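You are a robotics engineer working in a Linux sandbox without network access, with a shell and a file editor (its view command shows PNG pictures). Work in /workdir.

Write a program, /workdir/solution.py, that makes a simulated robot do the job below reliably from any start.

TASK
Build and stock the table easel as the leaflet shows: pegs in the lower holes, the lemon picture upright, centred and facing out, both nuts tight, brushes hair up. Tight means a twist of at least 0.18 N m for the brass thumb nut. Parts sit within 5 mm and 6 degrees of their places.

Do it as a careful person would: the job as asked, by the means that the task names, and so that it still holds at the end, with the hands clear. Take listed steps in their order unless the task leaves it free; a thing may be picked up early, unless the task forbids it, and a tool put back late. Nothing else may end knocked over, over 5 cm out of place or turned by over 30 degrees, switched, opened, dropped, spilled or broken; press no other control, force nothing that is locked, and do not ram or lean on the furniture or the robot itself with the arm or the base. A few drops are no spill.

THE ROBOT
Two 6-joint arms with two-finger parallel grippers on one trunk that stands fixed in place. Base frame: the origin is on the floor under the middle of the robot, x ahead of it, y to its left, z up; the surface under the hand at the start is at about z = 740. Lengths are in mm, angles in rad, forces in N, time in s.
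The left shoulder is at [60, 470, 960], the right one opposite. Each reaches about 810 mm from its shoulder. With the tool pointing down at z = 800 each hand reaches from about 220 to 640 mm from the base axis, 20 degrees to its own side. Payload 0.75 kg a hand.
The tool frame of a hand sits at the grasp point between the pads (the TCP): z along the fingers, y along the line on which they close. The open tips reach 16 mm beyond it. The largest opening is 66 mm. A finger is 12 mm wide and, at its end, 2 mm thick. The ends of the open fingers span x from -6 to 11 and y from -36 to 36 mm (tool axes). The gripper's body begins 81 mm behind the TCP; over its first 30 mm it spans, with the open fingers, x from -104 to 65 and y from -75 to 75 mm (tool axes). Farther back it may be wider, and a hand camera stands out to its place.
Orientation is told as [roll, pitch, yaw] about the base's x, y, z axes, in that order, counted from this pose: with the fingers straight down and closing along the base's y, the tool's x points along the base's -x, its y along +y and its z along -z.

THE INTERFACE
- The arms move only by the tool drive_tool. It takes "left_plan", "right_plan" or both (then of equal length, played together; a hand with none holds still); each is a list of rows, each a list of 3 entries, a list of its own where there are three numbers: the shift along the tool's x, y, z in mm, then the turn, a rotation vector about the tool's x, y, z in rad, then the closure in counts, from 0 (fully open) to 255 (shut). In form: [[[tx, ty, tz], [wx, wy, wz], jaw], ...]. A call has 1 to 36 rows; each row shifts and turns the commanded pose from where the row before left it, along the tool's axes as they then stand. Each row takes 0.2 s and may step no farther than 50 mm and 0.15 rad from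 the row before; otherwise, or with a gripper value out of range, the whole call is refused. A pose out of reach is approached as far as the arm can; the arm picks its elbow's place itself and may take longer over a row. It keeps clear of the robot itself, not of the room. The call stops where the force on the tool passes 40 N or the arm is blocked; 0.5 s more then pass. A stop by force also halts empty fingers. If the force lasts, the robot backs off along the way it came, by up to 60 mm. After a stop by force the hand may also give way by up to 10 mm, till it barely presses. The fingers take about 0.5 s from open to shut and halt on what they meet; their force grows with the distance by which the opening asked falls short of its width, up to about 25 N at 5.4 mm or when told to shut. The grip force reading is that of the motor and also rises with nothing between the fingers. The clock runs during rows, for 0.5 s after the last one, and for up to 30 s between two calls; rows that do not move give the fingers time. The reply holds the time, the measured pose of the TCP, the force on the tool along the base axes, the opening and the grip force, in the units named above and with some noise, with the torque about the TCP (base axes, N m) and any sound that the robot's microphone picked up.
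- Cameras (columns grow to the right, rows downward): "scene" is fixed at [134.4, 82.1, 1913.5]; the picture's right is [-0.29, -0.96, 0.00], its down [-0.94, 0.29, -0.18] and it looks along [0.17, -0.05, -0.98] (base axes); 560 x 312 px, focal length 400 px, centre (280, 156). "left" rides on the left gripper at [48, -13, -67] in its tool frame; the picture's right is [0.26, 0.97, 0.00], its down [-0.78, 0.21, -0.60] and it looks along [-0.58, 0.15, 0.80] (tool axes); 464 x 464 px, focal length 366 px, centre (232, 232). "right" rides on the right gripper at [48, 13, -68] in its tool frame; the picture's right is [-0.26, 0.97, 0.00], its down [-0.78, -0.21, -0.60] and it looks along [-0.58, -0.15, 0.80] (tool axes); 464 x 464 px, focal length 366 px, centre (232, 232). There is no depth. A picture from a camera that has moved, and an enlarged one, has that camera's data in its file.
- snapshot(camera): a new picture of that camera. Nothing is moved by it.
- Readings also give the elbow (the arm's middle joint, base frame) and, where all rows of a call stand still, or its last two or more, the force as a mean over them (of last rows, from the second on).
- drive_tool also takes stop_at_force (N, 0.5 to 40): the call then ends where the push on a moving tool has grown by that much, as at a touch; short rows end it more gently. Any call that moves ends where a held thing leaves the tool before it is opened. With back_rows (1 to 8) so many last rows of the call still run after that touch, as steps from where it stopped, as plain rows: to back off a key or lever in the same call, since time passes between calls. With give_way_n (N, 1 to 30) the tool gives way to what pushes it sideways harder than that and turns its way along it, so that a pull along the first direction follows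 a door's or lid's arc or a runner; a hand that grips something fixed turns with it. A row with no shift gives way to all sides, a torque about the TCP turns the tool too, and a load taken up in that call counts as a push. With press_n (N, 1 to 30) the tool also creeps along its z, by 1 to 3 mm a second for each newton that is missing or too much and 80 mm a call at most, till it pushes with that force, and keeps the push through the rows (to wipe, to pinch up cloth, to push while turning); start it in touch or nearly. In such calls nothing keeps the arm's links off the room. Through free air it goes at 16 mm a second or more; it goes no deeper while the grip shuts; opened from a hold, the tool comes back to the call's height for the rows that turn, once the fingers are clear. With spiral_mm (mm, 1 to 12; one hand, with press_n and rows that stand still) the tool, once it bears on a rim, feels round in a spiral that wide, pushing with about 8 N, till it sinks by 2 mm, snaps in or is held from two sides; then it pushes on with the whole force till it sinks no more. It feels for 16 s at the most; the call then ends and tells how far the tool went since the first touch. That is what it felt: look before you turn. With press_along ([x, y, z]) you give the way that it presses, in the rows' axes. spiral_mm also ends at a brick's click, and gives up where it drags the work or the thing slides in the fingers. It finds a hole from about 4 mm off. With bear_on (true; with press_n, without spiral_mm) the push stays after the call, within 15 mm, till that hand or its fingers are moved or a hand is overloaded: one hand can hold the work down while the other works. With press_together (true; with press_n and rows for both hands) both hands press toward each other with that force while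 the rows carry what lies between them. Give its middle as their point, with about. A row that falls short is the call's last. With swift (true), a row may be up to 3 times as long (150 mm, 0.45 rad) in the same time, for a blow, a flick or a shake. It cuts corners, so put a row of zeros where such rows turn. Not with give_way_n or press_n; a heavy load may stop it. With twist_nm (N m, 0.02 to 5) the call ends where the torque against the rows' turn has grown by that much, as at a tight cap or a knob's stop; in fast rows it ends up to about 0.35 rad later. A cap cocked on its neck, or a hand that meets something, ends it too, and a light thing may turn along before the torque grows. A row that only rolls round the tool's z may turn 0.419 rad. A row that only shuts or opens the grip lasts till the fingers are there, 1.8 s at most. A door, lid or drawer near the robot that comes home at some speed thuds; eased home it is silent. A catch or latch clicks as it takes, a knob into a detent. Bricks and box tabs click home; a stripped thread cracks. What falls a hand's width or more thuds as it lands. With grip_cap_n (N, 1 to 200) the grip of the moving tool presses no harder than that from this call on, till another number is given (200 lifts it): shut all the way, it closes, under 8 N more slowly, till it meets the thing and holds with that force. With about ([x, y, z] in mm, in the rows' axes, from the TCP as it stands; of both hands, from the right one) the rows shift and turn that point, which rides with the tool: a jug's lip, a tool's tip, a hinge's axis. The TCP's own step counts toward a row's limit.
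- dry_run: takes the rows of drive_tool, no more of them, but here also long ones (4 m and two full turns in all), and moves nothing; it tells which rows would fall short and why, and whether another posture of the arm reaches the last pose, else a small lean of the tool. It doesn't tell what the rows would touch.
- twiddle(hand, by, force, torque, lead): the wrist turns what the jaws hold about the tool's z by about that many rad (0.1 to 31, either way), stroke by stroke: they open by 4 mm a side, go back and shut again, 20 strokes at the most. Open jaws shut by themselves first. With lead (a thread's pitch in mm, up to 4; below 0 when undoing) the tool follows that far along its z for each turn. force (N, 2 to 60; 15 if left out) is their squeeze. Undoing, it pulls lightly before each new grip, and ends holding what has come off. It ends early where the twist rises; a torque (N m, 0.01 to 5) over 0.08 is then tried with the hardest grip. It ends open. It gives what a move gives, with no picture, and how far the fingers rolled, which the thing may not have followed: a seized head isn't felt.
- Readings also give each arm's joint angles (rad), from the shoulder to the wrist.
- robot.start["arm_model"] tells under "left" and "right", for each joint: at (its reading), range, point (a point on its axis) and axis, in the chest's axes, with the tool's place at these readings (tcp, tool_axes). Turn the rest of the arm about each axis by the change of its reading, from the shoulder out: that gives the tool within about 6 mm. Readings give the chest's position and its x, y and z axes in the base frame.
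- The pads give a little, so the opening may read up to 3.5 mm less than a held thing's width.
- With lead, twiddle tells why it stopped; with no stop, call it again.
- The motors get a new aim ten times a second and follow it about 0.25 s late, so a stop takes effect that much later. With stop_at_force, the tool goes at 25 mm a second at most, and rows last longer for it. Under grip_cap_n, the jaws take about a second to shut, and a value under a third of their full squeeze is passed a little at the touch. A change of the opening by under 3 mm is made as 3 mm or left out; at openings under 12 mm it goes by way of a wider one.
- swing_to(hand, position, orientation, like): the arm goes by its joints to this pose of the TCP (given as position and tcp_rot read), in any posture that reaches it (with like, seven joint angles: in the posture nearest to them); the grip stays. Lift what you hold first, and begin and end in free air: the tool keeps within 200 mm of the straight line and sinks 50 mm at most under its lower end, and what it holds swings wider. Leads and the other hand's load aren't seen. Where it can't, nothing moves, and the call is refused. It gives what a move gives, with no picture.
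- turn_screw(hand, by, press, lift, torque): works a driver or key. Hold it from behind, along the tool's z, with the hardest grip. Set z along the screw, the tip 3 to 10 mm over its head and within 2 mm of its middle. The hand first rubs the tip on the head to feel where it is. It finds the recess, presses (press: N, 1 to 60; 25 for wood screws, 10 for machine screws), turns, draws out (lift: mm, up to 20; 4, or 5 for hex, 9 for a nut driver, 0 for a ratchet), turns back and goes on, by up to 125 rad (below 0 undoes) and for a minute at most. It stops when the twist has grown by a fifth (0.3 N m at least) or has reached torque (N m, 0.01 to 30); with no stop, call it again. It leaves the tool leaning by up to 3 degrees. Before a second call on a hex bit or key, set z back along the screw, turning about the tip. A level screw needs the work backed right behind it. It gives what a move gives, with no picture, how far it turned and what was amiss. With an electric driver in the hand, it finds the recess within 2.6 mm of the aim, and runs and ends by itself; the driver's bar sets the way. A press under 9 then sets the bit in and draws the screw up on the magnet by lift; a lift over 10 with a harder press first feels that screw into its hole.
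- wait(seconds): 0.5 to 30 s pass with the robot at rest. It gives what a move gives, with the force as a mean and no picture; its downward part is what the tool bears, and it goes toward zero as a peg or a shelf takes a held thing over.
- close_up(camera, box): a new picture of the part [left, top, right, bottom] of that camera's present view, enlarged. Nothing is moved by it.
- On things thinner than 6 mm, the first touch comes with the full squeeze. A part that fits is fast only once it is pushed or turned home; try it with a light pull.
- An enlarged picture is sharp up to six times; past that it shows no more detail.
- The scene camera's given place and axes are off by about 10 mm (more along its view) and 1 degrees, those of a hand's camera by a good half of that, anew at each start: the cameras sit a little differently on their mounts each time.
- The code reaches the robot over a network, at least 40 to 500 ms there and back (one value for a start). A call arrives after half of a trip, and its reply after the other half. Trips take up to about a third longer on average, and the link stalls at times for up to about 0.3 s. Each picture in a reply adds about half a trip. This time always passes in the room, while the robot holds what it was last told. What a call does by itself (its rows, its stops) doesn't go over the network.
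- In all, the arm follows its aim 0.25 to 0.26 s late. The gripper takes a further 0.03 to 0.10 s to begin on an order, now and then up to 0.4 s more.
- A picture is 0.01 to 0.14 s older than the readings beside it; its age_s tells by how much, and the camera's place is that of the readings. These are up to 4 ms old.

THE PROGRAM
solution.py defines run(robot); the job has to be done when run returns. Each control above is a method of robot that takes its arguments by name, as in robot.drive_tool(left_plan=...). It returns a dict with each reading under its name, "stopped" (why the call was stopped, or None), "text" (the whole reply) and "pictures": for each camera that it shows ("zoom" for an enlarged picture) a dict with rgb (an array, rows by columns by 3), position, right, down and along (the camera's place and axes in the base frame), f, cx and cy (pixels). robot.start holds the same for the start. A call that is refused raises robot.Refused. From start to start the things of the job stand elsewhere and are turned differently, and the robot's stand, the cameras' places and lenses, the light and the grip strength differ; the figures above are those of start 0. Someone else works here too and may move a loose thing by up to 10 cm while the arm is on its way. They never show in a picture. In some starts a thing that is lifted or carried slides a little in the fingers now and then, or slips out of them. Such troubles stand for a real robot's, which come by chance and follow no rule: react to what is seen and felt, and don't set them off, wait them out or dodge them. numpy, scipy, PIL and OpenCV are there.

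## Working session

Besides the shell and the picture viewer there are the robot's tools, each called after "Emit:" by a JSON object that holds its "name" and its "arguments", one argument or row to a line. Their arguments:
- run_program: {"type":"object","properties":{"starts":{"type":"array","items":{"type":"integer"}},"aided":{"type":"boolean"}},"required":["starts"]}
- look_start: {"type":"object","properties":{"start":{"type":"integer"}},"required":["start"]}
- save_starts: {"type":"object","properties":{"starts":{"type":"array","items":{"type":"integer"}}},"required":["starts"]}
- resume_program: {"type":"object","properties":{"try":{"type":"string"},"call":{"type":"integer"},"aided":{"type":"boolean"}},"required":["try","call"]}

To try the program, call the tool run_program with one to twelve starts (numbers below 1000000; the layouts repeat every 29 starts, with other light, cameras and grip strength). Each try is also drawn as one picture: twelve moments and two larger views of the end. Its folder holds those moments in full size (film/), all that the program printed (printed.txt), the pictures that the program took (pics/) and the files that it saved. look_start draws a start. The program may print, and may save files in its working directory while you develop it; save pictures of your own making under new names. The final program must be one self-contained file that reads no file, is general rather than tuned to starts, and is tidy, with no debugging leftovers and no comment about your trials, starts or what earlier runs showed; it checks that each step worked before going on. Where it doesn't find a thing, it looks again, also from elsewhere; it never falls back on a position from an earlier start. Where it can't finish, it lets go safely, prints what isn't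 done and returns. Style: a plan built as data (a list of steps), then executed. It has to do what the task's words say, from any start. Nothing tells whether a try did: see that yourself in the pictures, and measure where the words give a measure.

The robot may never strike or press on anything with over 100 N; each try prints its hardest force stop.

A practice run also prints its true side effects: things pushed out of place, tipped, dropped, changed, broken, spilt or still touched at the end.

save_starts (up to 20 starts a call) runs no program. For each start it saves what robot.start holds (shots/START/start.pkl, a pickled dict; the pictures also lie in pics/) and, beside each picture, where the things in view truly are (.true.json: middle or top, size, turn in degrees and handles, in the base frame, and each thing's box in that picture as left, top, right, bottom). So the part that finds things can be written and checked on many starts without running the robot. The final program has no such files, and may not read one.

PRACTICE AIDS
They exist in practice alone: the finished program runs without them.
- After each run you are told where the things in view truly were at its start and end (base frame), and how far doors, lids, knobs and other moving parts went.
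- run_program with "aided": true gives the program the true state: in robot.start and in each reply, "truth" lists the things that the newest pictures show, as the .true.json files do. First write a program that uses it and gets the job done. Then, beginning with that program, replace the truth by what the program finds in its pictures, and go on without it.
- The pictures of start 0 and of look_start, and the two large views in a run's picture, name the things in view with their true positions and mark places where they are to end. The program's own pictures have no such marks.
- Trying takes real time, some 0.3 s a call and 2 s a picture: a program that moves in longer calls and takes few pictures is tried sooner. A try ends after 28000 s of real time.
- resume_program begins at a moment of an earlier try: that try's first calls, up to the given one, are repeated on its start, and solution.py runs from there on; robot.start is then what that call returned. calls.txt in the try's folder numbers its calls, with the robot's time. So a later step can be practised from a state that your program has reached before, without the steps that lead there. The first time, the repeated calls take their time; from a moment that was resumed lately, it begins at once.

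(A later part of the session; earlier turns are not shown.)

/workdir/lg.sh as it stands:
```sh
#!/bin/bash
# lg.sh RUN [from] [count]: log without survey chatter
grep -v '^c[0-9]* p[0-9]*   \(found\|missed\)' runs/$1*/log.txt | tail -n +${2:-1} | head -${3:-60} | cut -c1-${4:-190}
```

```bash
cd /workdir; ./lg.sh 031 1 200 190
```

```text
c576 p0 CHECKPOINT 7 t=1112.0 1112.0_0.10_-0.90 rows 0 wall 1 cpu 1
c576 p0 STEP rail
c576 p0 take rail left 1.95 lean 0 open 52.00 pad (0.00 -9.00 11.21) along (-0.00 0.77 -0.64) fitted
c580 p1 hover True 0.91 (-1.29 -2.21 -1.42 0.00 -0.01 -0.00)
c582 p2 near True 0.89 (-1.51 -2.49 -1.23 0.00 -0.00 -0.00)
c586 p2 at (0.86 0.63 1.31 0.00 -0.00 0.01)
c587 p2 shut 22.70 24.00 (1.51 -0.18 1.30 0.00 0.00 0.01)
c589 p3 held False 0.44 22.70 (1.51 0.00 1.30 -0.00 0.15 0.00)
c590 p4 held False 0.04 22.70 (1.51 0.00 1.30 -0.00 0.15 0.00)
c591 p5 held False 0.02 22.70 (1.51 0.00 1.30 -0.00 0.15 0.00)
c592 p5 CHECKPOINT 7 t=1140.9 1140.9_0.44_-0.90 rows 80 wall 27 cpu 3
c596 p6 views 30 (1.49 2.00 2.14 2.23)
c601 p10 watch lift 40.9 miss 4.78 (-2.83 1.25 -0.09 0.43 0.10 1.39) [[0.91 0.60 0.39 1.00] [0.78 0.70 - -] [0.98 - 0.59 -] [0.97 - - -]]
c602 p10   align 1 26.75 0.73
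c605 p13 watch lift 26.7 miss 0.42 (0.01 0.01 -0.09 0.27 0.46 -0.06) [[0.74 0.77 - -] [0.99 - 0.61 -] [0.96 - - -]]
c606 p13 push 20.20 24.71 (0.12 4.63 0.72 -9.47 -0.03 5.80)
c608 p13   align 2 25.45 0.34
c611 p16 watch lift 24.9 miss 0.61 (-0.31 -0.08 -0.08 -0.39 0.47 -0.12) [[0.79 0.72 - -] [0.99 - 0.63 -] [0.94 - - -]]
c612 p16 push 20.20 22.44 (-1.26 11.37 -8.60 8.06 -1.37 4.30)
c615 p19 watch lift 22.6 miss 1.51 (0.02 1.13 -0.08 0.74 -0.58 0.09) [[0.94 0.65 - -] [0.93 - 0.71 -] [0.94 - - -]]
c616 p19 push 8.57 10.39 (-1.90 0.42 6.33 3.59 -2.17 -5.48)
c620 p23 watch lift 11.2 miss 1.36 (-0.69 -1.17 -0.07 0.06 -0.15 0.01) [[0.91 0.58 0.89 1.00] [0.92 0.83 - -] [0.98 - 0.86 -] [0.93 - 0.50 -]]
c621 p23 push -2 0.89 (-1.41 -1.73 12.25 0.81 -3.34 -4.49)
c625 p27 watch lift 1.9 miss 0.45 (-0.23 -0.32 -0.02 -0.05 -0.39 0.06) [[0.97 0.55 - 1.00] [0.96 0.62 - -] [1.00 - 1.00 -] [0.98 0.56 0.71 -]]
c626 p27 push -2 1.41 (-0.42 3.56 3.20 -3.34 -3.64 -1.18)
c630 p31 watch lift 1.3 miss 0.88 (-0.56 -0.52 -0.01 0.29 -0.06 0.05) [[0.97 0.38 - 1.00] [0.95 0.63 - -] [1.00 - 0.87 -] [0.95 0.54 0.58 -]]
c631 p31 push -2 1.37 (0.66 -0.50 9.95 -1.97 -1.46 -7.39)
c635 p35 watch lift 1.6 miss 0.24 (-0.11 -0.05 -0.01 0.14 -0.12 -0.03) [[0.98 0.60 - 1.00] [0.97 0.59 - -] [1.00 - 0.76 -] [0.98 0.54 0.40 -]]
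c636 p35 push -2 2.21 (1.75 3.72 3.67 -4.43 3.36 -3.01)
c640 p39 watch lift 1.1 miss 0.50 (0.06 -0.25 -0.01 0.28 -0.16 0.16) [[0.95 0.33 - 1.00] [0.97 0.67 - -] [1.00 - 0.83 -] [0.94 0.59 - -]]
c646 p43 watch lift 0.9 miss 0.74 (0.28 -0.40 -0.01 0.09 0.40 -0.27) [[0.95 0.62 0.44 1.00] [0.97 0.70 - -] [0.97 - 0.84 -] [0.75 0.09 0.47 -]]
c646 p43 astray rail [1.02 0.49]
c647 p43 CHECKPOINT 8 t=1212.3 1212.3_0.23_0.66 rows 268 wall 133 cpu 11
c647 p43 take nut 1 left 1.94 lean 0 open 53.50 pad (0.00 -0.00 13.00) along (0.78 -0.21 -0.59) fitted
c652 p44 hover True 0.49 (0.06 0.02 0.03 -0.00 -0.00 -0.00)
c654 p45 near True 0.77 (0.07 0.03 0.02 -0.00 -0.00 0.00)
c656 p45 at (0.62 -0.46 0.57 0.00 0.01 0.00)
c657 p45 shut 24.50 25.50 (-0.19 -1.19 0.60 0.01 0.00 -0.00)
c659 p46 held True 0.94 24.50 (-0.57 0.14 1.41 -0.39 -1.44 0.44)
c660 p46 CHECKPOINT 8 t=1238.4 1238.4_0.75_-0.91 rows 349 wall 155 cpu 11
c663 p47 views 30 (0.39 0.41 0.48 0.51)
c667 p50 watch lift 31.2 miss 4.12 (-4.08 -0.42 -0.05 -0.87 -0.06 0.67) [[0.82 0.65 -] [0.74 0.75 -] [0.60 0.56 -]]
c668 p50 CHECKPOINT 8 t=1255.6 1255.6_0.84_0.47 rows 406 wall 177 cpu 12
c672 p50   align 4 16.15 0.91
c674 p52 watch lift 16.2 miss 0.78 (-0.02 -0.75 -0.00 -0.18 1.52 -0.18) [[0.95 0.79 -] [0.70 0.50 -]]
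c676 p52   align 2 11.26 0.37
c678 p54 watch lift 12.2 miss 0.28 (-0.23 0.15 -0.00 0.01 0.27 0.06) [[0.93 0.84 -] [0.67 0.53 -]]
c678 p54 truth [[[562.00 81.00 1024.00] -82.00]] [[[540.00 80.00 889.00] -90.00]]
c679 p54 push 8.90 11.04 (1.54 4.40 -0.27 -4.43 0.89 4.32)
c681 p56 watch lift 11.4 miss 0.43 (-0.43 0.04 -0.00 -0.07 0.09 0.06) [[0.96 0.88 -] [0.70 0.53 -]]
c681 p56 truth [[[562.00 82.00 1023.00] -82.00]]
c682 p56 CHECKPOINT 8 t=1283.3 1283.3_0.84_0.47 rows 499 wall 215 cpu 13
c685 p58 watch lift 6.6 miss 2.91 (-1.04 2.72 0.01 0.65 -0.09 0.25) [[0.40 0.89 -] [0.89 0.76 -]]
c685 p58 truth [[[560.00 82.00 1020.00] -161.00]] grip_width: 24.5
left_grip_force: 33.4
left_joint angles: [0.443, 0.702, 0.0, 0.869, 0.843, 1.176, -1.049]
left_elbow: [276.0, 367.9, 1151.0]
right_position: [591.3, -37.3, 1024.5]
right_tcp_rot: [-1.79, 0.587, 2.751]
right_force: [-0.7, 0.0, 0.0]
right_wrist_torque: [0.01, -0.03, -0.06]
right_grip_width: 65.9
right_grip_force: 0.0
right_joint angles: [0.469, 0.85, 0.0, 1.152, 2.117, 1.018, 1.883]
right_elbow: [296.0, -349.9, 1112.9]
left joints allow a turn about the tool's z of: [1.92, -4.014]
chest position: [-0.1, -0.1, 960.1]
chest axes: [[1.0, 0.0, 0.0], [0.0, 1.0, 0.0], [0.0, 0.0, 1.0]]
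c686 p58 CHECKPOINT 8 t=1292.8 1292.8_0.44_0.47 rows 532 wall 235 cpu 13
c688 p59 open 6.21 [[[562.00 81.00 1019.00] -160.00]]
c689 p59 back (-0.65 0.06 1.02 -0.00 -0.00 -0.00)
c691 p59 turned 24.50 (0.10 0.88 1.49 0.00 -0.00 -0.00) [-0.04 -0.23 0.06]
c693 p60 open True 0.56 5.59 [[[562.00 81.00 1019.00] 119.00]]
c694 p60 back (-0.64 -2.50 0.96 0.01 -0.01 0.00)
c696 p60 turned 24.80 (-0.13 1.16 2.85 -0.00 -0.00 -0.01) [-0.13 -0.18 0.04]
c698 p61 open True 0.85 5.94 [[[563.00 81.00 1019.00] 41.00]]
c699 p61 back (-0.59 -1.96 0.29 0.00 -0.01 -0.00)
c701 p61 turned 24.50 (-1.12 0.45 2.49 0.00 -0.00 -0.01) [-0.10 -0.25 0.04]
c703 p62 open True 0.79 5.70 [[[563.00 82.00 1019.00] -38.00]]
c704 p62 back (0.33 -1.95 -0.66 0.00 -0.00 -0.00)
c706 p62 turned 24.80 (-0.90 1.20 1.47 0.00 -0.00 -0.00) [0.02 -0.28 0.11]
c708 p63 open True 0.81 5.57 [[[563.00 82.00 1018.00] -117.00]]
c709 p63 back (-0.04 -1.45 0.35 0.00 -0.00 -0.00)
c711 p63 turned 24.80 (0.39 1.45 1.36 0.00 -0.00 -0.01) [-0.11 -0.23 0.06]
c713 p64 open True 0.84 5.21 [[[563.00 81.00 1018.00] 164.00]]
c714 p64 back (2.71 -1.95 2.36 0.00 -0.00 0.00)
c716 p64 turned 24.50 (2.69 0.78 2.78 -0.00 0.00 -0.01) [-0.13 -0.18 0.08]
c718 p65 open True 0.81 4.93 [[[563.00 81.00 1018.00] 85.00]]
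c719 p65 back (-1.57 -1.31 0.04 0.00 -0.00 -0.00)
c721 p65 turned 24.80 (-1.47 -0.24 0.78 0.00 -0.00 -0.00) [-0.13 -0.28 0.00]
c723 p66 open True 0.83 4.68 [[[563.00 81.00 1018.00] 5.00]]
c724 p66 back (-0.55 -2.61 1.62 0.01 -0.00 -0.00)
c726 p66 turned 24.80 (1.17 1.06 2.49 0.00 0.00 -0.00) [-0.08 -0.20 0.01]
c728 p67 open True 0.80 4.38 [[[563.00 80.00 1017.00] -74.00]]
c729 p67 CHECKPOINT 8 t=1444.8 1444.8_0.44_0.47 rows 1102 wall 459 cpu 15
```

```bash
cd /workdir; ls; wc -l src/*.py dev.py harness.py; cat src/a_geometry.py src/b_shapes.py
```

```text
__pycache__
build.py
caldata.pkl
caldata2.pkl
calfit.py
calfit2.py
calfit3.py
calposes.pkl
ck
dev.py
dev_loop.py
errfit.py
fake.py
fingfit.py
fric.py
g2.py
geo18.pkl
geo_fit.pkl
geofit.py
getcal.py
gfit.py
gfit2.py
harness.py
kin.py
lg.sh
lib.py
mont.py
offs.pkl
old_dev.py
old_z_dev.py
ov.py
parts.py
pics
replay.py
rp.py
runs
shots
solution.py
src
start0
t1.py
t_cal.py
t_canvas.py
t_find.py
t_goal.py
t_peg.py
t_plan.py
t_route.py
truth.py
v
vis.py
   163 src/a_geometry.py
   195 src/b_shapes.py
   214 src/c_vision.py
   136 src/d_belief.py
   179 src/e_arm.py
   212 src/f_world.py
   311 src/g_find.py
   268 src/h_grasp.py
   305 src/i_skills.py
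    20 src/j_nuts.py
   145 src/k_plan.py
    35 dev.py
    66 harness.py
  2249 total
"""Builds and stocks the table easel with two arms.

Every thing has a solid model. One Kalman filter holds the poses of the things and of the cameras together
with the errors of the joints, and is fed by fitting the models' edges to pictures. Grasps and paths are
chosen against these models, and the steps of PLAN are then carried out and checked one after the other.
Lengths are in mm, angles in rad; poses are 4 x 4 matrices.
"""
import copy
import itertools
from dataclasses import dataclass, replace

import cv2
import numpy as np
from scipy.ndimage import gaussian_filter1d
from scipy.sparse.csgraph import dijkstra
from scipy.spatial import ConvexHull
from scipy.spatial.transform import Rotation

# ---------------------------------------------------------------- poses

X, Y, Z = np.eye(3)
DOWN = np.diag([-1.0, 1.0, -1.0])
TABLE_Z = 740.0


class Trouble(Exception):
    """A step did not go as it should."""


def norm(v):
    return np.linalg.norm(v, axis=-1)


def unit(v):
    return np.asarray(v, float) / norm(v)[..., None]


def pose(rot=np.eye(3), place=(0, 0, 0)):
    T = np.eye(4)
    T[:3, :3], T[:3, 3] = rot, place
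    return T


def shift(*place):
    return pose(place=np.ravel(place))


def turn(axis, angle):
    return pose(Rotation.from_rotvec(np.asarray(axis, float) * angle).as_matrix())


def turn_about(point, axis, angle):
    return shift(point) @ turn(axis, angle) @ shift(-np.asarray(point))


def inv(T):
    return pose(T[:3, :3].T, -T[:3, :3].T @ T[:3, 3])


def move(T, points):
    return np.asarray(points, float) @ T[:3, :3].T + T[:3, 3]


def nudge(T, step):
    """T after a shift and a turn along its own axes."""
    return T @ pose(Rotation.from_rotvec(step[3:]).as_matrix(), step[:3])


def gap(A, B):
    """The step that nudges A onto B."""
    D = inv(A) @ B
    return np.r_[D[:3, 3], Rotation.from_matrix(D[:3, :3]).as_rotvec()]


def between(A, B, spacing=8.0):
    """Poses on the straight way from A to B, both included."""
    step = gap(A, B)
    count = int(max(norm(step[:3]), 150 * norm(step[3:])) / spacing) + 2
    return np.array([nudge(A, step * s) for s in np.linspace(0, 1, count)])


def adjoint(T):
    R = T[:3, :3]
    return np.block([[R, np.cross(T[:3, 3], R.T).T], [np.zeros((3, 3)), R]])


def angle_between(a, b):
    return np.arctan2(norm(np.cross(a, b)), np.sum(a * b, -1))


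def swing(a, b):
    """The least turn that takes direction a to direction b."""
    axis = np.cross(a, b)
    if norm(axis) < 1e-9:
        axis = np.cross(a, X if abs(unit(a)[0]) < 0.9 else Y)
    return turn(unit(axis), angle_between(a, b))


def heading(v):
    return np.arctan2(v[1], v[0])


# ---------------------------------------------------------------- kinematics

SIDES = {'left': 1.0, 'right': -1.0}
UPPER_ARM, FOREARM, HAND = np.array([59.55, 0.0, 300.0]), 300.0, 199.8
JOINT_LOW = np.array([-1.5, -1.3, 0.42, -2.95, 0.22, -2.95])
JOINT_HIGH = np.array([1.9, 1.15, 2.85, 2.95, 1.85, 2.95])


def shoulder(side):
    return np.array([60.0, 470.0 * side, 960.0])


def hinge(axis, angle):
    """Stacked turns about the y (1) or z (2) axis."""
    i, j = (axis + 1) % 3, (axis + 2) % 3
    T = np.broadcast_to(np.eye(4), np.shape(angle) + (4, 4)).copy()
    T[..., i, i] = T[..., j, j] = np.cos(angle)
    T[..., j, i] = np.sin(angle)
    T[..., i, j] = -T[..., j, i]
    return T


def chain(side, q):
    """The frames of the six joints and of the tool, for one posture or a stack of them."""
    frames = [shift(shoulder(side)) @ hinge(2, -side * q[..., 0])]
    frames.append(frames[-1] @ hinge(1, q[..., 1]))
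    frames.append(frames[-1] @ shift(UPPER_ARM) @ hinge(1, q[..., 2]))
    frames.append(frames[-1] @ shift(0, 0, FOREARM) @ hinge(2, -side * q[..., 3]))
    frames.append(frames[-1] @ hinge(1, q[..., 4]))
    frames.append(frames[-1] @ hinge(2, -side * q[..., 5]))
    return frames + [frames[-1] @ shift(0, 0, HAND)]


def forward(side, q):
    return chain(side, q)[-1]


def screws(side, q):
    """The tool's twist in the base frame for each joint's turn."""
    frames = chain(side, q)[:6]
    axes = np.array([F[:3, 1] if j in (1, 2, 4) else -side * F[:3, 2] for j, F in enumerate(frames)])
    return np.c_[np.cross([F[:3, 3] for F in frames], axes), axes].T


def inverse(side, T):
    """Joint angles for a tool pose or a stack of them; NaN where it is out of reach."""
    wrist = T[..., :3, 3] - HAND * T[..., :3, 2] - shoulder(side)
    waist = np.arctan2(wrist[..., 1], wrist[..., 0])
    length, crook = norm(UPPER_ARM), np.arctan2(UPPER_ARM[0], UPPER_ARM[2])
    cosine = (norm(wrist) ** 2 - length ** 2 - FOREARM ** 2) / (2 * length * FOREARM)
    bend = np.arccos(np.where(np.abs(cosine) < 1, cosine, np.nan))
    lift = np.arctan2(norm(wrist[..., :2]), wrist[..., 2])
    lift = lift - np.arctan2(FOREARM * np.sin(bend), length + FOREARM * cosine)
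    M = hinge(1, -lift - bend) @ hinge(2, -waist) @ T
    return np.stack([-side * waist, lift - crook, bend + crook, -side * np.arctan2(M[..., 1, 2], M[..., 0, 2]),
                     np.arccos(np.clip(M[..., 2, 2], -1, 1)), -side * np.arctan2(M[..., 2, 1], -M[..., 2, 0])], -1)


def slack(q):
    """How far a posture is from the nearest bound of the joints; below 0 when beyond it."""
    return np.nan_to_num(np.minimum(q - JOINT_LOW, JOINT_HIGH - q).min(-1), nan=-1.0)


# ---------------------------------------------------------------- solid models

# Brightness and two hues of each colour (see tone), counted from the table's, and how much they vary.
COLOURS = {
    'table': ((0, 0, 0), (0.18, 0.05, 0.05)),
    'wood': ((0.13, 0.36, 0.29), (0.2, 0.1, 0.1)),
    'dark': ((-0.23, 0.44, 0.19), (0.13, 0.1, 0.09)),
    'white': ((0.25, 0.16, -0.08), (0.17, 0.06, 0.1)),
    'brass': ((0, 0.33, 0.7), (0.22, 0.14, 0.3)),
    'yellow': ((0.12, 0.38, 1.0), (0.2, 0.14, 0.26)),
    'green': ((-0.12, -0.22, 0.27), (0.2, 0.12, 0.1)),
    'teal': ((-0.25, -0.39, -0.46), (0.25, 0.16, 0.15)),
    'red': ((-0.13, 0.95, 0.4), (0.2, 0.25, 0.16)),
    'blue': ((-0.08, -0.05, -0.65), (0.2, 0.15, 0.22)),
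    'print': ((0.15, 0.2, 0.15), (0.3, 0.15, 0.45)),
    'hair': ((-0.25, 0.65, 0.65), (0.18, 0.2, 0.25)),
    'black': ((-0.4, 0.16, -0.11), (0.2, 0.06, 0.08))}
PAINTS = {colour: k for k, colour in enumerate(COLOURS)}
TONES, TONE_SPREADS = np.array(list(COLOURS.values()), np.float32).transpose(1, 0, 2)


def box(xs, ys, zs):
    return np.array(list(itertools.product(xs, ys, zs)), float)


def lathe(profile, at=(0, 0), count=24):
    """Points of a turned shape from (height, radius) pairs."""
    angle = np.arange(count) * 2 * np.pi / count
    ring = np.c_[np.cos(angle), np.sin(angle)]
    return np.vstack([np.c_[at + radius * 1.005 * ring, np.full(count, z)] for z, radius in profile])


class Solid:
    """The convex hull of some points, less its holes."""

    def __init__(self, points, colour='black', holes=()):
        self.points, self.colour = np.array(points, float), colour
        self.holes = [Solid(hole) for hole in holes]
        hull = ConvexHull(self.points)
        planes, self.triangles = hull.equations, hull.simplices
        first = np.unique(np.round(planes, 4) + 0.0, axis=0, return_index=True)[1]
        self.normals, self.offsets = planes[first, :3], planes[first, 3]
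        edges = np.array([(*np.delete(corners, k), i, j) for i, corners in enumerate(hull.simplices)
                          for k, j in enumerate(hull.neighbors[i])
                          if i < j and planes[i, :3] @ planes[j, :3] < 0.99999])
        self.edges, self.faces = self.points[edges[:, :2]], planes[edges[:, 2:], :3]
        self.sharp = np.sum(self.faces[:, 0] * self.faces[:, 1], 1) < 0.6
        self.low, self.high = self.points.min(0), self.points.max(0)
        self.middle = (self.low + self.high) / 2
        self.radius = norm(self.points - self.middle).max()

    def span(self, origin, rays):
        """Where rays enter and leave the hull, and the face that they enter by."""
        slope = rays @ self.normals.T
        slope[np.abs(slope) < 1e-9] = 1e-9
        reach = -(self.normals @ origin + self.offsets) / slope
        entry = np.where(slope < 0, reach, -1e9)
        return entry.max(1), np.where(slope > 0, reach, 1e9).min(1), entry.argmax(1)

    def distance(self, points):
        """A lower bound of the points' distances from the hull; below 0 inside."""
        beyond = np.maximum(self.low - points, points - self.high)
        outside = np.where(beyond.max(1) > 0, norm(np.maximum(beyond, 0)), -1e9)
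        return np.maximum((points @ self.normals.T + self.offsets).max(1), outside)

    def skin(self, spacing):
        """Points spread over the hull."""
        patches = []
        for corners in self.points[self.triangles]:
            count = int(2 * norm(corners - np.roll(corners, 1, 0)).max() / spacing) + 1
            a, b = np.triu_indices(count + 1)
            patches.append(np.c_[a, b - a, count - b] @ corners / count)
        points = np.vstack([self.points] + patches)
        return points[np.unique(np.floor(points / spacing + 0.37), axis=0, return_index=True)[1]]


class Shape:
    """Solids that move together. Its symmetry about z is 1, 2 or, for a turned shape, 0."""

    def __init__(self, solids, symmetry=1):
        self.solids, self.symmetry, self.colour = solids, symmetry, solids[0].colour
        self.points = np.vstack([solid.points for solid in solids])
        self.low, self.high = self.points.min(0), self.points.max(0)
        self.middle = (self.low + self.high) / 2
        self.radius = norm(self.points - self.middle).max()

    def skin(self, spacing):
        return np.vstack([solid.skin(spacing) for solid in self.solids])


def symmetries(shape, count):
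    count = shape.symmetry or count
    return hinge(2, np.arange(count) * 2 * np.pi / count)


# The easel's frame leans back. Its origin is midway between the floors of the sockets, its z along the posts.
PLATE_Z, TRAY_Z, SOCKET_DEPTH = 18.0, 38.0, 32.5
EASEL = shift(10.2, 50, 51.4) @ turn(Y, np.radians(8.3)) @ shift(0, 0, -SOCKET_DEPTH)
POSTS = {'upright 1': -70.0, 'upright 2': 70.0}
WELLS = {'yellow': (-52, -100), 'green': (-52, -150), 'teal': (1, -125), 'red': (55, -100), 'blue': (55, -150)}
POST_LENGTH, STUD_TOP, PEG_HOLE, HOLDER_FLOOR = 235.3, 261.0, 55.3, 6.0


def base_shape():
    radii = {'yellow': 15.85, 'green': 15.85, 'teal': 23.6, 'red': 5.35, 'blue': 5.35}
    rings = {'yellow': 21.2, 'green': 21.2, 'red': 11, 'blue': 11}
    sockets = [move(EASEL, box((-7.4, 7.4), (y - 11.4, y + 11.4), (0, SOCKET_DEPTH))) for y in POSTS.values()]
    wells = [lathe([(PLATE_Z + 1, radii[name]), (TRAY_Z, radii[name])], at) for name, at in WELLS.items()]
    return Shape([Solid(box((-75, 75), (-175, 175), (3.8, PLATE_Z - 0.3)), 'wood'),
                  Solid(move(EASEL, box((-18.8, 18.8), (-100, 100), (-10, SOCKET_DEPTH))), 'wood', sockets),
                  Solid(box((-74, 74), (-174, -76.1), (PLATE_Z - 0.5, TRAY_Z)), 'wood', wells)]
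                 + [Solid(lathe([(TRAY_Z, r), (TRAY_Z + 0.1, r)], WELLS[name]), name) for name, r in rings.items()])


def upright_shape():
    wood = np.vstack([box((-7, 7), (-11, 11), (1.4, POST_LENGTH - 1.4)), box((-5.4, 5.4), (-9.4, 9.4), (0, POST_LENGTH))])
    bores = [lathe([(-7, 4.35), (7, 4.35)], (z, 0))[:, ::-1] for z in (PEG_HOLE, PEG_HOLE + 40)]
    stud = lathe([(POST_LENGTH, 2.9), (STUD_TOP, 2.9)], count=16)
    return Shape([Solid(wood, 'wood', bores), Solid(stud, 'brass')], 2)


def slots(zs):
    return [box((-8, 8), (y - 12, y + 12), zs) for y in (-70, 70)]


def turned(*pieces):
    return Shape([Solid(lathe(profile), colour, [lathe(bore) for bore in bores])
                  for colour, profile, *bores in pieces], 0)


def pot_shape(colour):
    return turned((colour, [(0, 15.2), (30, 15.3)]), (colour, [(30, 16.1), (40, 16.1)]))


def brush_shape(colour):
    """Its bright ferrule mirrors the table."""
    return turned((colour, [(0, 3), (25, 4), (60, 5.2), (88, 5.9), (95.5, 5.8)]), ('table', [(95.5, 5.8), (132, 4.3)]),
                  ('hair', [(132, 4.2), (137, 4.7), (144, 3.2), (150.5, 0.5)]))


SHAPES = {
    'base': base_shape(),
    'leaflet': Shape([Solid(np.vstack([box((-73, -71), (-210, 210), (0,)), box((71, 73), (-210, 210), (266,))]), 'white')]),
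    'canvas': Shape([Solid(box((-8, 8), (-90, 90), (0, 130)), 'white')]),
    'holder': Shape([Solid(box((-29.5, 29.5), (-59.5, 59.5), (0, HOLDER_FLOOR)), 'white')]
                    + [Solid(box(xs, (-60, 60), (0, 24)), 'white') for xs in ((-30, -8.7), (8.7, 30))], 2),
    'rack': Shape([Solid(box((-30, 30), (-85, 85), (0, 24)), 'white',
                         [lathe([(4, 4.5), (24, 4.5)], (0, y)) for y in (-60, -20, 20, 60)])], 2),
    'ledge': Shape([Solid(box((-36, 16), (-105, 105), (0, 13.8)), 'wood', slots((0, 13.8))),
                    Solid(box((-36, -29), (-105, 105), (13.8, 20.5)), 'wood')]),
    'upright': upright_shape(),
    'rail': Shape([Solid(box((-12, 12), (-92, 92), (0, 13.8)), 'wood',
                         [lathe([(0, 4), (13.8, 4)], (0, y)) for y in (-70, 70)])], 2),
    'clamp': Shape([Solid(box((-32.8, 16), (-95, 95), (8, 19.6)), 'dark', slots((8, 19.6)))]
                   + [Solid(box(xs, (-45, 45), (0, 8)), 'dark') for xs in ((-32.8, -26.5), (10, 16))]),
    'cup': turned(('teal', [(0, 21), (56, 25.1)], [(3, 19.2), (56, 23.1)])),
    'yellow pot': pot_shape('yellow'),
    'green pot': pot_shape('green'),
    'red brush': brush_shape('red'),
    'blue brush': brush_shape('blue'),
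    'nut': turned(('brass', [(5, 13), (15.6, 13)], [(5, 3.3), (15.6, 3.3)]),
                  ('brass', [(0, 9), (5, 9)], [(0, 3.3), (5, 3.3)])),
    'peg': turned(('dark', [(18, 7), (45, 7), (46, 6.2)]), ('dark', [(0, 2.6), (1.3, 3.9), (18, 3.9)])),
}
CANVAS_IN_HOLDER = Shape(SHAPES['canvas'].solids
                         + [Solid(solid.points - HOLDER_FLOOR * Z, 'white') for solid in SHAPES['holder'].solids], 2)

PAD = np.array([3.7, 0.0, 8.0])
WIDEST = 66.0
FINGER_TIP = np.array([(x, y, 16) for x in (-1.5, 9) for y in (0, 1.5)]
                      + [(x, y, -10) for x in (-12, 16.5) for y in (2.5, 13)], float)
FINGER_ROOT = np.vstack([FINGER_TIP[4:], box((-24, 27), (5.5, 26), (-42,)), box((-31, 33), (7, 28), (-56,)),
                         box((-22, 25), (8, 28), (-78,))])
MOUNT = np.array([(x, y, z) for y in (-23, 23)
                  for x, z in ((-108, -97), (-118, -120), (-75, -143), (-40, -139), (-40, -113), (-62, -111))], float)


def hand_pieces(side):
    """The hulls of a gripper without its fingers, in the tool frame."""
    return [box((-23, 24), (-77, 77), (-105, -76)), box((20, 62), (-30 * side, 0), (-98, -74)),
            box((-42, 14), (-23, 23), (-140, -88)), MOUNT, box((-32, 32), (-32, 32), (-225, -140))]


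def swollen(points, by):
    return (points[:, None] + by * np.vstack([np.eye(3), -np.eye(3)])).reshape(-1, 3)


FINGERS = {sign: Shape([Solid(swollen(piece, 1.2) * (1, sign, 1)) for piece in (FINGER_TIP, FINGER_ROOT)])
           for sign in (1, -1)}
HANDS = {side: Shape([Solid(piece) for piece in hand_pieces(side)]) for side in SIDES.values()}
UPPER_LINK = Shape([Solid(box((-35, 35), (-50, 50), (-50, 335))), Solid(box((0, 95), (-50, 50), (265, 335))),
                    Solid(box((-70, 70), (-70, 70), (-70, 50)))])
LOWER_LINK = Shape([Solid(box((-32, 32), (-42, 42), (-30, FOREARM)))])
```

```bash
cd /workdir; cat src/i_skills.py src/j_nuts.py src/k_plan.py
```

```text
# ---------------------------------------------------------------- taking things and leaving them

GRIPS = {'peg': 20, 'cup': 10, 'yellow pot': 15, 'green pot': 15, 'red brush': 15, 'blue brush': 15}


def raised(T, height):
    return shift(0, 0, height) @ T


def travel_to(arm, tool):
    q = inverse(arm.side, tool)
    if slack(q) < -0.05:
        raise Trouble(f'the {arm.name} arm does not reach there')
    travel(arm, q)


def hold(arm, thing, grasp):
    """Lets a thing ride on the tool, centred and squared up by the fingers."""
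    step, pad = gap(arm.T, thing.T @ grasp) * (1, 0, 1, 0, 1, 0), arm.T @ shift(PAD)
    thing.put(nudge(arm.T, step) @ inv(grasp), [2, 1.5, 2, 0.03, 0.05, 0.03], arm.joints, pad)
    arm.load, arm.held_width, thing.handled = thing, arm.width, True
    thing.play = thing.covariance([4, 0.5, 4, 0.03, 0.1, 0.03], pad)


def see_load(arm):
    """Measures how a thing sits in the hand."""
    for share in (2, 3, 0):
        seen = arm.world.look(arm.camera, [arm.load])[arm.load]
        note('held', seen, arm.load.quality, arm.width, gap(inv(arm.load.local), arm.grasp) * (1, 1, 1, 57, 57, 57))
        if seen is not False:
            break
        arm.load.loosen(share)


def withdraw(arm, opening):
    arm.load = None
    arm.open(opening)
    arm.go(backed(arm.T, RETREAT), 20)


def take(thing, carry):
    """Grasps a thing, from where it rests or from the other hand, and lifts it."""
    arm, world, pick, planned = carry.arm, carry.arm.world, carry.pick, thing.T
    giver, grasp, lying = world.holder_of(thing), inv(planned) @ pick.tool, thing.parent is None
    approach = forked(pick.lean) @ grasp
    note('take', thing.name, arm.name, carry.cost, 'lean', pick.lean, 'open', pick.opening, 'pad', move(grasp, PAD), 'along', grasp[:3, 2], carry.target.kind)
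    arm.grasp = grasp  # note
    if not giver:
        park(world.other(arm))
    arm.open(pick.opening)
    travel_to(arm, backed(planned @ approach, HOVER))
    seen = scan(arm).get(thing)
    note('hover', seen, thing.quality, thing.found and gap(planned, thing.T))
    if not seen or np.abs(thing.T @ approach - planned @ approach).max() > 15:
        raise Trouble(f'the {thing.name} is not where it was')
    arm.go(backed(thing.T @ approach, 25), 20)
    seen = world.look(arm.camera, [thing])
    note('near', seen[thing], thing.quality, gap(planned, thing.T))
    arm.settle(thing.T @ approach, -6 * arm.T[:3, 2])
    note('at', gap(arm.T, thing.T @ approach))
    if pick.lean:
        arm.go(thing.T @ tipped(pick.lean) @ grasp, 4)
        arm.shut(6)
    arm.shut(GRIPS.get(thing.kind, 200))
    note('shut', arm.width, carry.width, gap(arm.T, thing.T @ tipped(pick.lean) @ grasp))
    if not -5 < arm.width - carry.width < 2.5:
        withdraw(arm, pick.opening)
        raise Trouble(f'the {thing.name} was not grasped well')
    world.relocate(thing, thing.T @ tipped(pick.lean))
    hold(arm, thing, grasp)
    if giver:
        withdraw(giver, giver.width + 20)
    elif lying:
        arm.go(shift(35 * (thing.T[:3, 2] if pick.lean else Z)) @ arm.T, 10)
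    see_load(arm)


def set_down(arm, target):
    """Brings what a hand holds to a place on the table, or holds it out for the other hand."""
    world, thing, station = arm.world, arm.load, station_for(arm, target)
    park(world.other(arm))
    if target.kind == 'aloft':
        travel_to(arm, station.tool)
        see_load(arm)
        return
    spot = station.tool @ thing.local
    spot = raised(spot, TABLE_Z - move(spot, thing.shape.points)[:, 2].min())
    travel_to(arm, raised(station.tool, 30))
    scan(arm)
    arm.settle(raised(spot, 4) @ inv(thing.local), 6 * Z)
    arm.go(raised(spot, -1.5) @ inv(thing.local), 2, touching=True)
    note('down', gap(thing.T, spot))
    spot[:2, 3] = thing.T[:2, 3]
    thing.put(spot, [2, 2, 0.2, 0.003, 0.003, 0.03])
    thing.play = None
    withdraw(arm, station.opening)
    seen = scan(arm)
    note('left', seen.get(thing), thing.quality, thing.found and gap(thing.T, spot))


# ---------------------------------------------------------------- fitting things in

@dataclass
class Step:
    """A thing, the skill that fits it, and its place in a frame on the base. It is free at clear mm out of its
    place, meets the base or the posts at entry mm, and may then be off sideways by the leeway. It is brought
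    in leaning forward by the slant, and then turned by the stroke."""
    thing: str
    skill: type
    frame: np.ndarray
    place: np.ndarray
    clear: float
    entry: float
    leeway: float
    posts: tuple = ()
    out: tuple = (0, 0, 1)
    slant: float = 0.0
    stroke: float = 0.0

    def way(self, world):
        return (world['base'].T @ self.frame)[:3, :3] @ unit(self.out)

    def on_posts(self, world, lift):
        """Where the posts pass the thing when it is that far out: as they should stand, and as they do."""
        height = min(self.place[2, 3] + lift * self.out[2], STUD_TOP)
        return (np.array([move(world['base'].T @ EASEL, (0, POSTS[name], height)) for name in self.posts]),
                np.array([move(world[name].T, height * Z) for name in self.posts]))

    def aim(self, world, lift=0.0):
        """The thing's pose on its way in. The posts have play, and a thing that slides on them draws them upright."""
        T = shift(lift * self.way(world)) @ world['base'].T @ self.frame @ self.place @ turn(Y, -self.slant)
        if not self.posts:
            return T
        ideal, actual = self.on_posts(world, lift)
        actual += (ideal - actual) * np.clip((self.entry - 20 - lift) / 30, 0, 0.7)
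        if len(self.posts) > 1:
            twist = swing(ideal[1] - ideal[0], actual[1] - actual[0])
        else:
            twist = swing((world['base'].T @ EASEL)[:3, 2], world[self.posts[0]].T[:3, 2])
        return shift(actual.mean(0)) @ twist @ shift(-ideal.mean(0)) @ T

    def home(self, world):
        return self.aim(world) @ turn(Y, self.slant)

    def mouths(self, world, lift):
        """The things that it goes into or onto, each with the point where it meets them."""
        if not self.posts:
            return {world['base']: self.aim(world, max(lift, self.entry))[:3, 3]}
        return dict(zip([world[name] for name in self.posts], self.on_posts(world, lift)[1]))

    def target(self, world):
        return Target(self.aim(world), self.way(world), self.clear, stroke=self.stroke)

    def astray(self, world):
        """How far the thing is from its place, in mm and degrees."""
        thing = world[self.thing]
        homes = self.home(world) @ symmetries(thing.shape, 180)
        turns = Rotation.from_matrix((inv(thing.T) @ homes)[:, :3, :3]).magnitude()
        return norm(thing.middle - move(homes[0], thing.shape.middle)), np.degrees(turns.min())


def foresee(observer, q, thing, mouths):
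    """How well a thing's place against some mouths would be known after a look from a posture."""
    world, belief, joints = observer.world, observer.world.belief, observer.joints
    saved = belief.P.copy(), joints.reading, joints.errors.copy()
    joints.moved(q - joints.errors[0])
    for each in [thing, *mouths]:
        line = outline(world.lenses[observer.name], observer.camera.T, each.shape, each.T, world.backdrop([each]), 100)
        if line and len(line.slopes) > 25:
            information = line.slopes.T @ line.weights(np.ones(len(line.slopes))) @ line.slopes
            belief.P = belief.narrowed(relative(each, observer.camera), information)
    slopes = np.vstack([(adjoint(shift(-point)) @ (thing.slopes() - host.slopes()))[:3] for host, point in mouths.items()])
    variance = np.sum(slopes @ belief.P * slopes) / len(mouths)
    belief.P, joints.reading, joints.errors = saved
    return np.sqrt(variance)


def post_observer(observer, thing, mouths, beside=()):
    """Takes a camera to where it sees most of a thing at some mouths and is not in the way."""
    postures = viewpoints(observer, np.mean(list(mouths.values()), 0), (160, 400), (0.2, 1.6), 8000)[:200]
    postures = postures[arm_clearance(observer, postures, observer.world.obstacles(observer) + list(beside)) > 20][:30]
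    doubts = [foresee(observer, q, thing, mouths) for q in postures]
    note('views', len(postures), np.sort(doubts)[:4])
    if not reach_any(observer, postures[np.argsort(doubts)], 15):
        raise Trouble(f'the {thing.name} cannot be watched')


class Fitting:
    """One hand brings a thing into its place while the other hand's camera watches."""

    def __init__(self, step, arm):
        self.step, self.arm, self.thing, self.world = step, arm, arm.load, arm.world
        self.observer, target = arm.world.other(arm), step.target(arm.world)
        station = station_for(arm, target)
        self.opening, self.spin = station.opening, inv(target.T) @ station.tool @ self.thing.local
        self.things = [self.thing, *step.mouths(self.world, 0)] + [self.world['base']] * bool(step.posts)

    def tool(self, lift):
        return self.step.aim(self.world, lift) @ self.spin @ inv(self.thing.local)

    @property
    def lift(self):
        return (self.thing.T[:3, 3] - self.step.aim(self.world)[:3, 3]) @ self.step.way(self.world)

    def miss(self):
        """How far the thing is off its way in, sideways at the mouths and in its turn."""
        error = self.step.aim(self.world, self.lift) @ self.spin @ inv(self.thing.T)
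        points = np.array(list(self.step.mouths(self.world, self.lift).values()))
        tilt = norm(Rotation.from_matrix(error[:3, :3]).as_rotvec())
        return max(norm(move(error, points) - points).max(), tilt * 20)

    def room_needed(self):
        return [part for lift in np.linspace(0, self.step.clear, 5) for part in hand_at(self.arm, self.tool(lift), WIDEST)]

    def post_observer(self):
        post_observer(self.observer, self.thing, self.step.mouths(self.world, self.lift), self.room_needed())

    def watch(self, wide=False):
        """Measures the thing and what it goes onto with both cameras. True if the observer saw the thing."""
        world, camera = self.world, self.observer.camera
        verdicts = [world.look(camera, self.things[::-1])] if wide else []
        qualities = [[each.quality for each in self.things]] if wide else []  # note
        for point in self.step.mouths(world, max(self.lift, 0)).values():
            verdicts.append(world.look(camera, self.things[::-1], point + box(*[(-28, 28)] * 3)))
            qualities.append([each.quality for each in self.things])  # note
        world.look(self.arm.camera, self.things, jolted=False)
        qualities.append([each.quality for each in self.things])  # note
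        note('watch lift %.1f miss %.2f' % (self.lift, self.miss()), self.report(), qualities)
        return any(verdict[self.thing] for verdict in verdicts)

    def report(self):  # note
        return gap(self.step.aim(self.world, self.lift), self.thing.T @ inv(self.spin)) * (1, 1, 1, 57, 57, 57)  # note

    def watch_anew(self):
        for _ in range(3):
            self.post_observer()
            if self.watch(wide=True):
                return
            self.thing.loosen()
        raise Trouble(f'the {self.thing.name} is not seen in the hand')

    def align(self):
        """Brings the thing just short of the mouths."""
        for _ in range(4):
            self.arm.run_up(self.tool(self.step.entry + 2.5), 7 * self.step.way(self.world))
            if self.miss() < self.step.leeway:
                break
        note('  align', _ + 1, self.lift, self.miss())

    def push(self, lift, pace=4.0):
        self.arm.go(self.tool(lift), pace, touching=True)
        note('push', lift, self.lift, self.arm.excess() * 1000)
        for each in self.things:
            each.loosen(1 if each.name in self.step.posts else 0.2)

    def enter(self):
        """Tries the thing against the mouths until it goes in a little."""
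        for attempt in range(9):
            self.align()
            if attempt % 3 == 2 or not self.watch():
                self.watch_anew()
            if self.miss() > self.step.leeway:
                self.align()
            self.push(self.step.entry - 5.5, 2)
            if self.lift < self.step.entry - 3:
                self.watch()
                if self.lift < self.step.entry - 2.5:
                    return True
        return False

    def sink(self):
        """Moves the thing along its way in, piece by piece. False if it gets stuck."""
        stalls, piece = 0, 14
        while self.lift > 1.2 and stalls < 3:
            before = self.lift
            self.push(max(before - piece, -2))
            if not self.watch(wide=True):
                self.watch_anew()
            stalls, piece = (stalls + 1, 7) if self.lift > before - 1 else (0, 28)
        return self.lift < 3

    def begin(self):
        """Brings the thing before its place, unless it is on its way in already."""
        if self.miss() > 5 or self.lift > self.step.clear:
            park(self.observer)
            travel_to(self.arm, self.tool(self.step.clear))
            self.thing.loosen(0.3)
            self.world.look(self.arm.camera, self.things)
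        self.watch_anew()

    def leave(self):
        thing, slant = self.thing, self.step.slant
        thing.put(thing.T @ turn(Y, slant), doubt(1, 0.015), self.world['base'])
        thing.play = thing.covariance([0.3, 0.3, 0.1, 0.008, 0.008 + slant / 3, 0.015], shift(move(thing.T, 18 * Z)))
        withdraw(self.arm, self.opening)
        self.watch(wide=True)

    def run(self):
        self.begin()
        if (self.lift < self.step.entry - 3 or self.enter()) and self.sink():
            return self.leave()
        self.arm.go(self.tool(self.step.clear), 6, touching=True)
        raise Trouble(f'the {self.thing.name} does not go in')


class Screwing(Fitting):
    """A nut is turned down its stud in strokes. The hand cannot stand over the stud, so it swings round it."""

    def swing(self, angle, opening_to=None, press=0.0, pace=30.0):
        """Swings the hand about the stud, from where it is to a turn of the nut's frame."""
        arm = self.arm
        self.angle, angles = angle, np.linspace(self.angle, angle, 25)
        home = self.step.aim(self.world, self.height - press)
        arm.follow(inverse(arm.side, home @ hinge(2, angles) @ self.grip), pace=pace, touching=True)

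    def longest_stroke(self):
        target = replace(self.step.target(self.world), distance=max(self.lift, 0))
        for stroke in (2.4, 2.0, 1.7, 1.4, 1.1, 0.8, 0.5):
            reaches = [Reach(arm, self.thing, replace(target, stroke=stroke), turns=48) for arm in self.world.arms]
            best = cheapest(link(reach, reach) for reach in reaches)
            if best.cost < 5:
                return best
        raise Trouble(f'the {self.thing.name} cannot be turned')


# ---------------------------------------------------------------- the plan

BOTH, FLAT, RAIL_TOP = tuple(POSTS), np.eye(4), POST_LENGTH + 13.8
PEG_PLACES = {name: shift(11, y, PEG_HOLE) @ turn(Y, -np.pi / 2) for name, y in POSTS.items()}
WELL_PLACES = {colour: shift(*at, PLATE_Z + 1) for colour, at in WELLS.items()}
PLAN = [
    Step('upright 1', Fitting, EASEL, shift(0, -70, 0), SOCKET_DEPTH + 15, SOCKET_DEPTH, 0.9),
    Step('upright 2', Fitting, EASEL, shift(0, 70, 0), SOCKET_DEPTH + 15, SOCKET_DEPTH, 0.9),
    Step('peg 1', Fitting, EASEL, PEG_PLACES['upright 1'], 35, 18, 0.9, BOTH[:1], out=(-1, 0, 0)),
    Step('peg 2', Fitting, EASEL, PEG_PLACES['upright 2'], 35, 18, 0.9, BOTH[1:], out=(-1, 0, 0)),
    Step('ledge', Fitting, EASEL, shift(0, 0, 62.3), STUD_TOP - 50, POST_LENGTH - 62.3, 1.3, BOTH),
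    Step('canvas', Fitting, EASEL, shift(-15.5, 0, 76.5), 25, 7, 1.8, BOTH, out=(-0.25, 0, 1), slant=0.14),
    Step('clamp', Fitting, EASEL, shift(0, 0, 198), STUD_TOP - 186, POST_LENGTH - 206, 1.3, BOTH),
    Step('rail', Fitting, EASEL, shift(0, 0, POST_LENGTH), 38, STUD_TOP - POST_LENGTH, 0.9, BOTH),
    Step('nut 1', Screwing, EASEL, shift(0, -70, RAIL_TOP), 27, STUD_TOP - RAIL_TOP, 0.6, BOTH[:1], stroke=1.4),
    Step('nut 2', Screwing, EASEL, shift(0, 70, RAIL_TOP), 27, STUD_TOP - RAIL_TOP, 0.6, BOTH[1:], stroke=1.4),
    Step('green pot', Fitting, FLAT, WELL_PLACES['green'], 34, 19, 0.7),
    Step('yellow pot', Fitting, FLAT, WELL_PLACES['yellow'], 34, 19, 0.7),
    Step('cup', Fitting, FLAT, WELL_PLACES['teal'], 34, 19, 1.5),
    Step('red brush', Fitting, FLAT, WELL_PLACES['red'], 34, 19, 1.5),
    Step('blue brush', Fitting, FLAT, WELL_PLACES['blue'], 34, 19, 1.5)]


TWINS = {'upright 1': 'upright 2', 'peg 1': 'peg 2', 'nut 1': 'nut 2'}
MIDDLE = (-150, 150)


def imagined(world, moves=()):
    """A copy of the world in which some things have been moved."""
    dream = copy.deepcopy(world, {id(world.robot): world.robot})
    for name, T in moves:
        dream.relocate(dream[name], T)
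    return dream


def rehearse(dream, last=None):
    """Goes through the plan in an imagined world; gives the steps whose things cannot be fetched."""
    blocked = []
    for step in PLAN[:last]:
        if step.thing not in dream.done:
            if plan_fetch(dream, dream[step.thing], step.target(dream)).cost == np.inf:
                blocked.append(step.thing)
            dream.relocate(dream[step.thing], step.home(dream))
    return blocked


def deal_twins(world):
    """Gives like things to those of their places that are reached more easily."""
    dream = imagined(world)
    for step, following in zip(PLAN, PLAN[1:]):
        if TWINS.get(step.thing) == following.thing and step.thing not in world.done:
            costs = np.array([[min(plan_fetch(dream, dream[one.thing], other.target(dream)).cost, 50)
                               for other in (step, following)] for one in (step, following)])
            note('twins', step.thing, costs.ravel())
            if costs.trace() > costs[::-1].trace() + 0.5:
                for each in (world, dream):
                    each.swap(step.thing, following.thing)
        if step.thing not in world.done:
            dream.relocate(dream[step.thing], step.home(dream))


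def unblocking(world, blocked, name):
    """A carry, of the named thing or of the canvas, after which fewer things are blocked."""
    order = [step.thing for step in PLAN]
    for thing, ys in ((world[name], MIDDLE), (world['canvas'], (-800, world['base'].T[1, 3] - 330))):
        last = max(order.index(name), order.index(thing.name)) + 1
        for carry in plan_moves(world, thing, ys)[:5]:
            if set(rehearse(imagined(world, [(thing.name, carry.target.T)]), last)) <= set(blocked) - {name}:
                return thing, carry
    return None


def make_room(world):
    """Moves what would be out of reach, or in the way, when the easel stands."""
    blocked = rehearse(imagined(world))
    note('blocked', blocked)
    for name in list(blocked):
        found = unblocking(world, blocked, name)
        if found:
            bring(*found)
            blocked.remove(name)
    deal_twins(world)


def bring(thing, carry):
    take(thing, carry)
    set_down(carry.arm, carry.target)


def fetch(world, step):
    """Gets a thing into a hand that can take it to its place."""
    thing = world[step.thing]
    for _ in range(7):
        if not thing.found:
            sweep(world, [thing], thing.last_seen)
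        arm, target = world.holder_of(thing), step.target(world)
        if arm and reach_as_held(arm, target).station(0).cost < np.inf:
            return arm
        carry = plan_fetch(world, thing, target)
        if carry.target is target:
            take(thing, carry)
        elif carry.cost < np.inf:
            bring(thing, carry)
        elif arm:
            put_aside(arm)
        else:
            for carry in plan_moves(world, thing, MIDDLE)[:1]:
                bring(thing, carry)
        note(world)
    raise Trouble(f'the {thing.name} could not be got hold of')


def put_aside(arm):
    places = [on_table(T) for T in free_places(arm.world, arm.load, 40, (-500, 500))]
    set_down(arm, min(places, key=lambda place: reach_as_held(arm, place, 12).station(0).cost))


def check(world, step):
    """Looks whether a thing sits in its place."""
    thing = world[step.thing]
    note('astray', thing.name, step.astray(world))


def recover(world):
    """Notes what a hand has lost."""
    for arm in world.arms:
        if arm.load and arm.width < arm.held_width - 5:
            arm.load.lose()
            arm.load = None


def carry_out(world, step, attempts=2):
    for _ in range(attempts):
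        try:
            step.skill(step, fetch(world, step)).run()
            check(world, step)
            world.done.append(step.thing)
            return
        except Trouble as trouble:
            print(f'{step.thing}: {trouble}')
            note('TROUBLE', trouble)
            recover(world)
    raise Trouble(f'the {step.thing} could not be put in its place')
```

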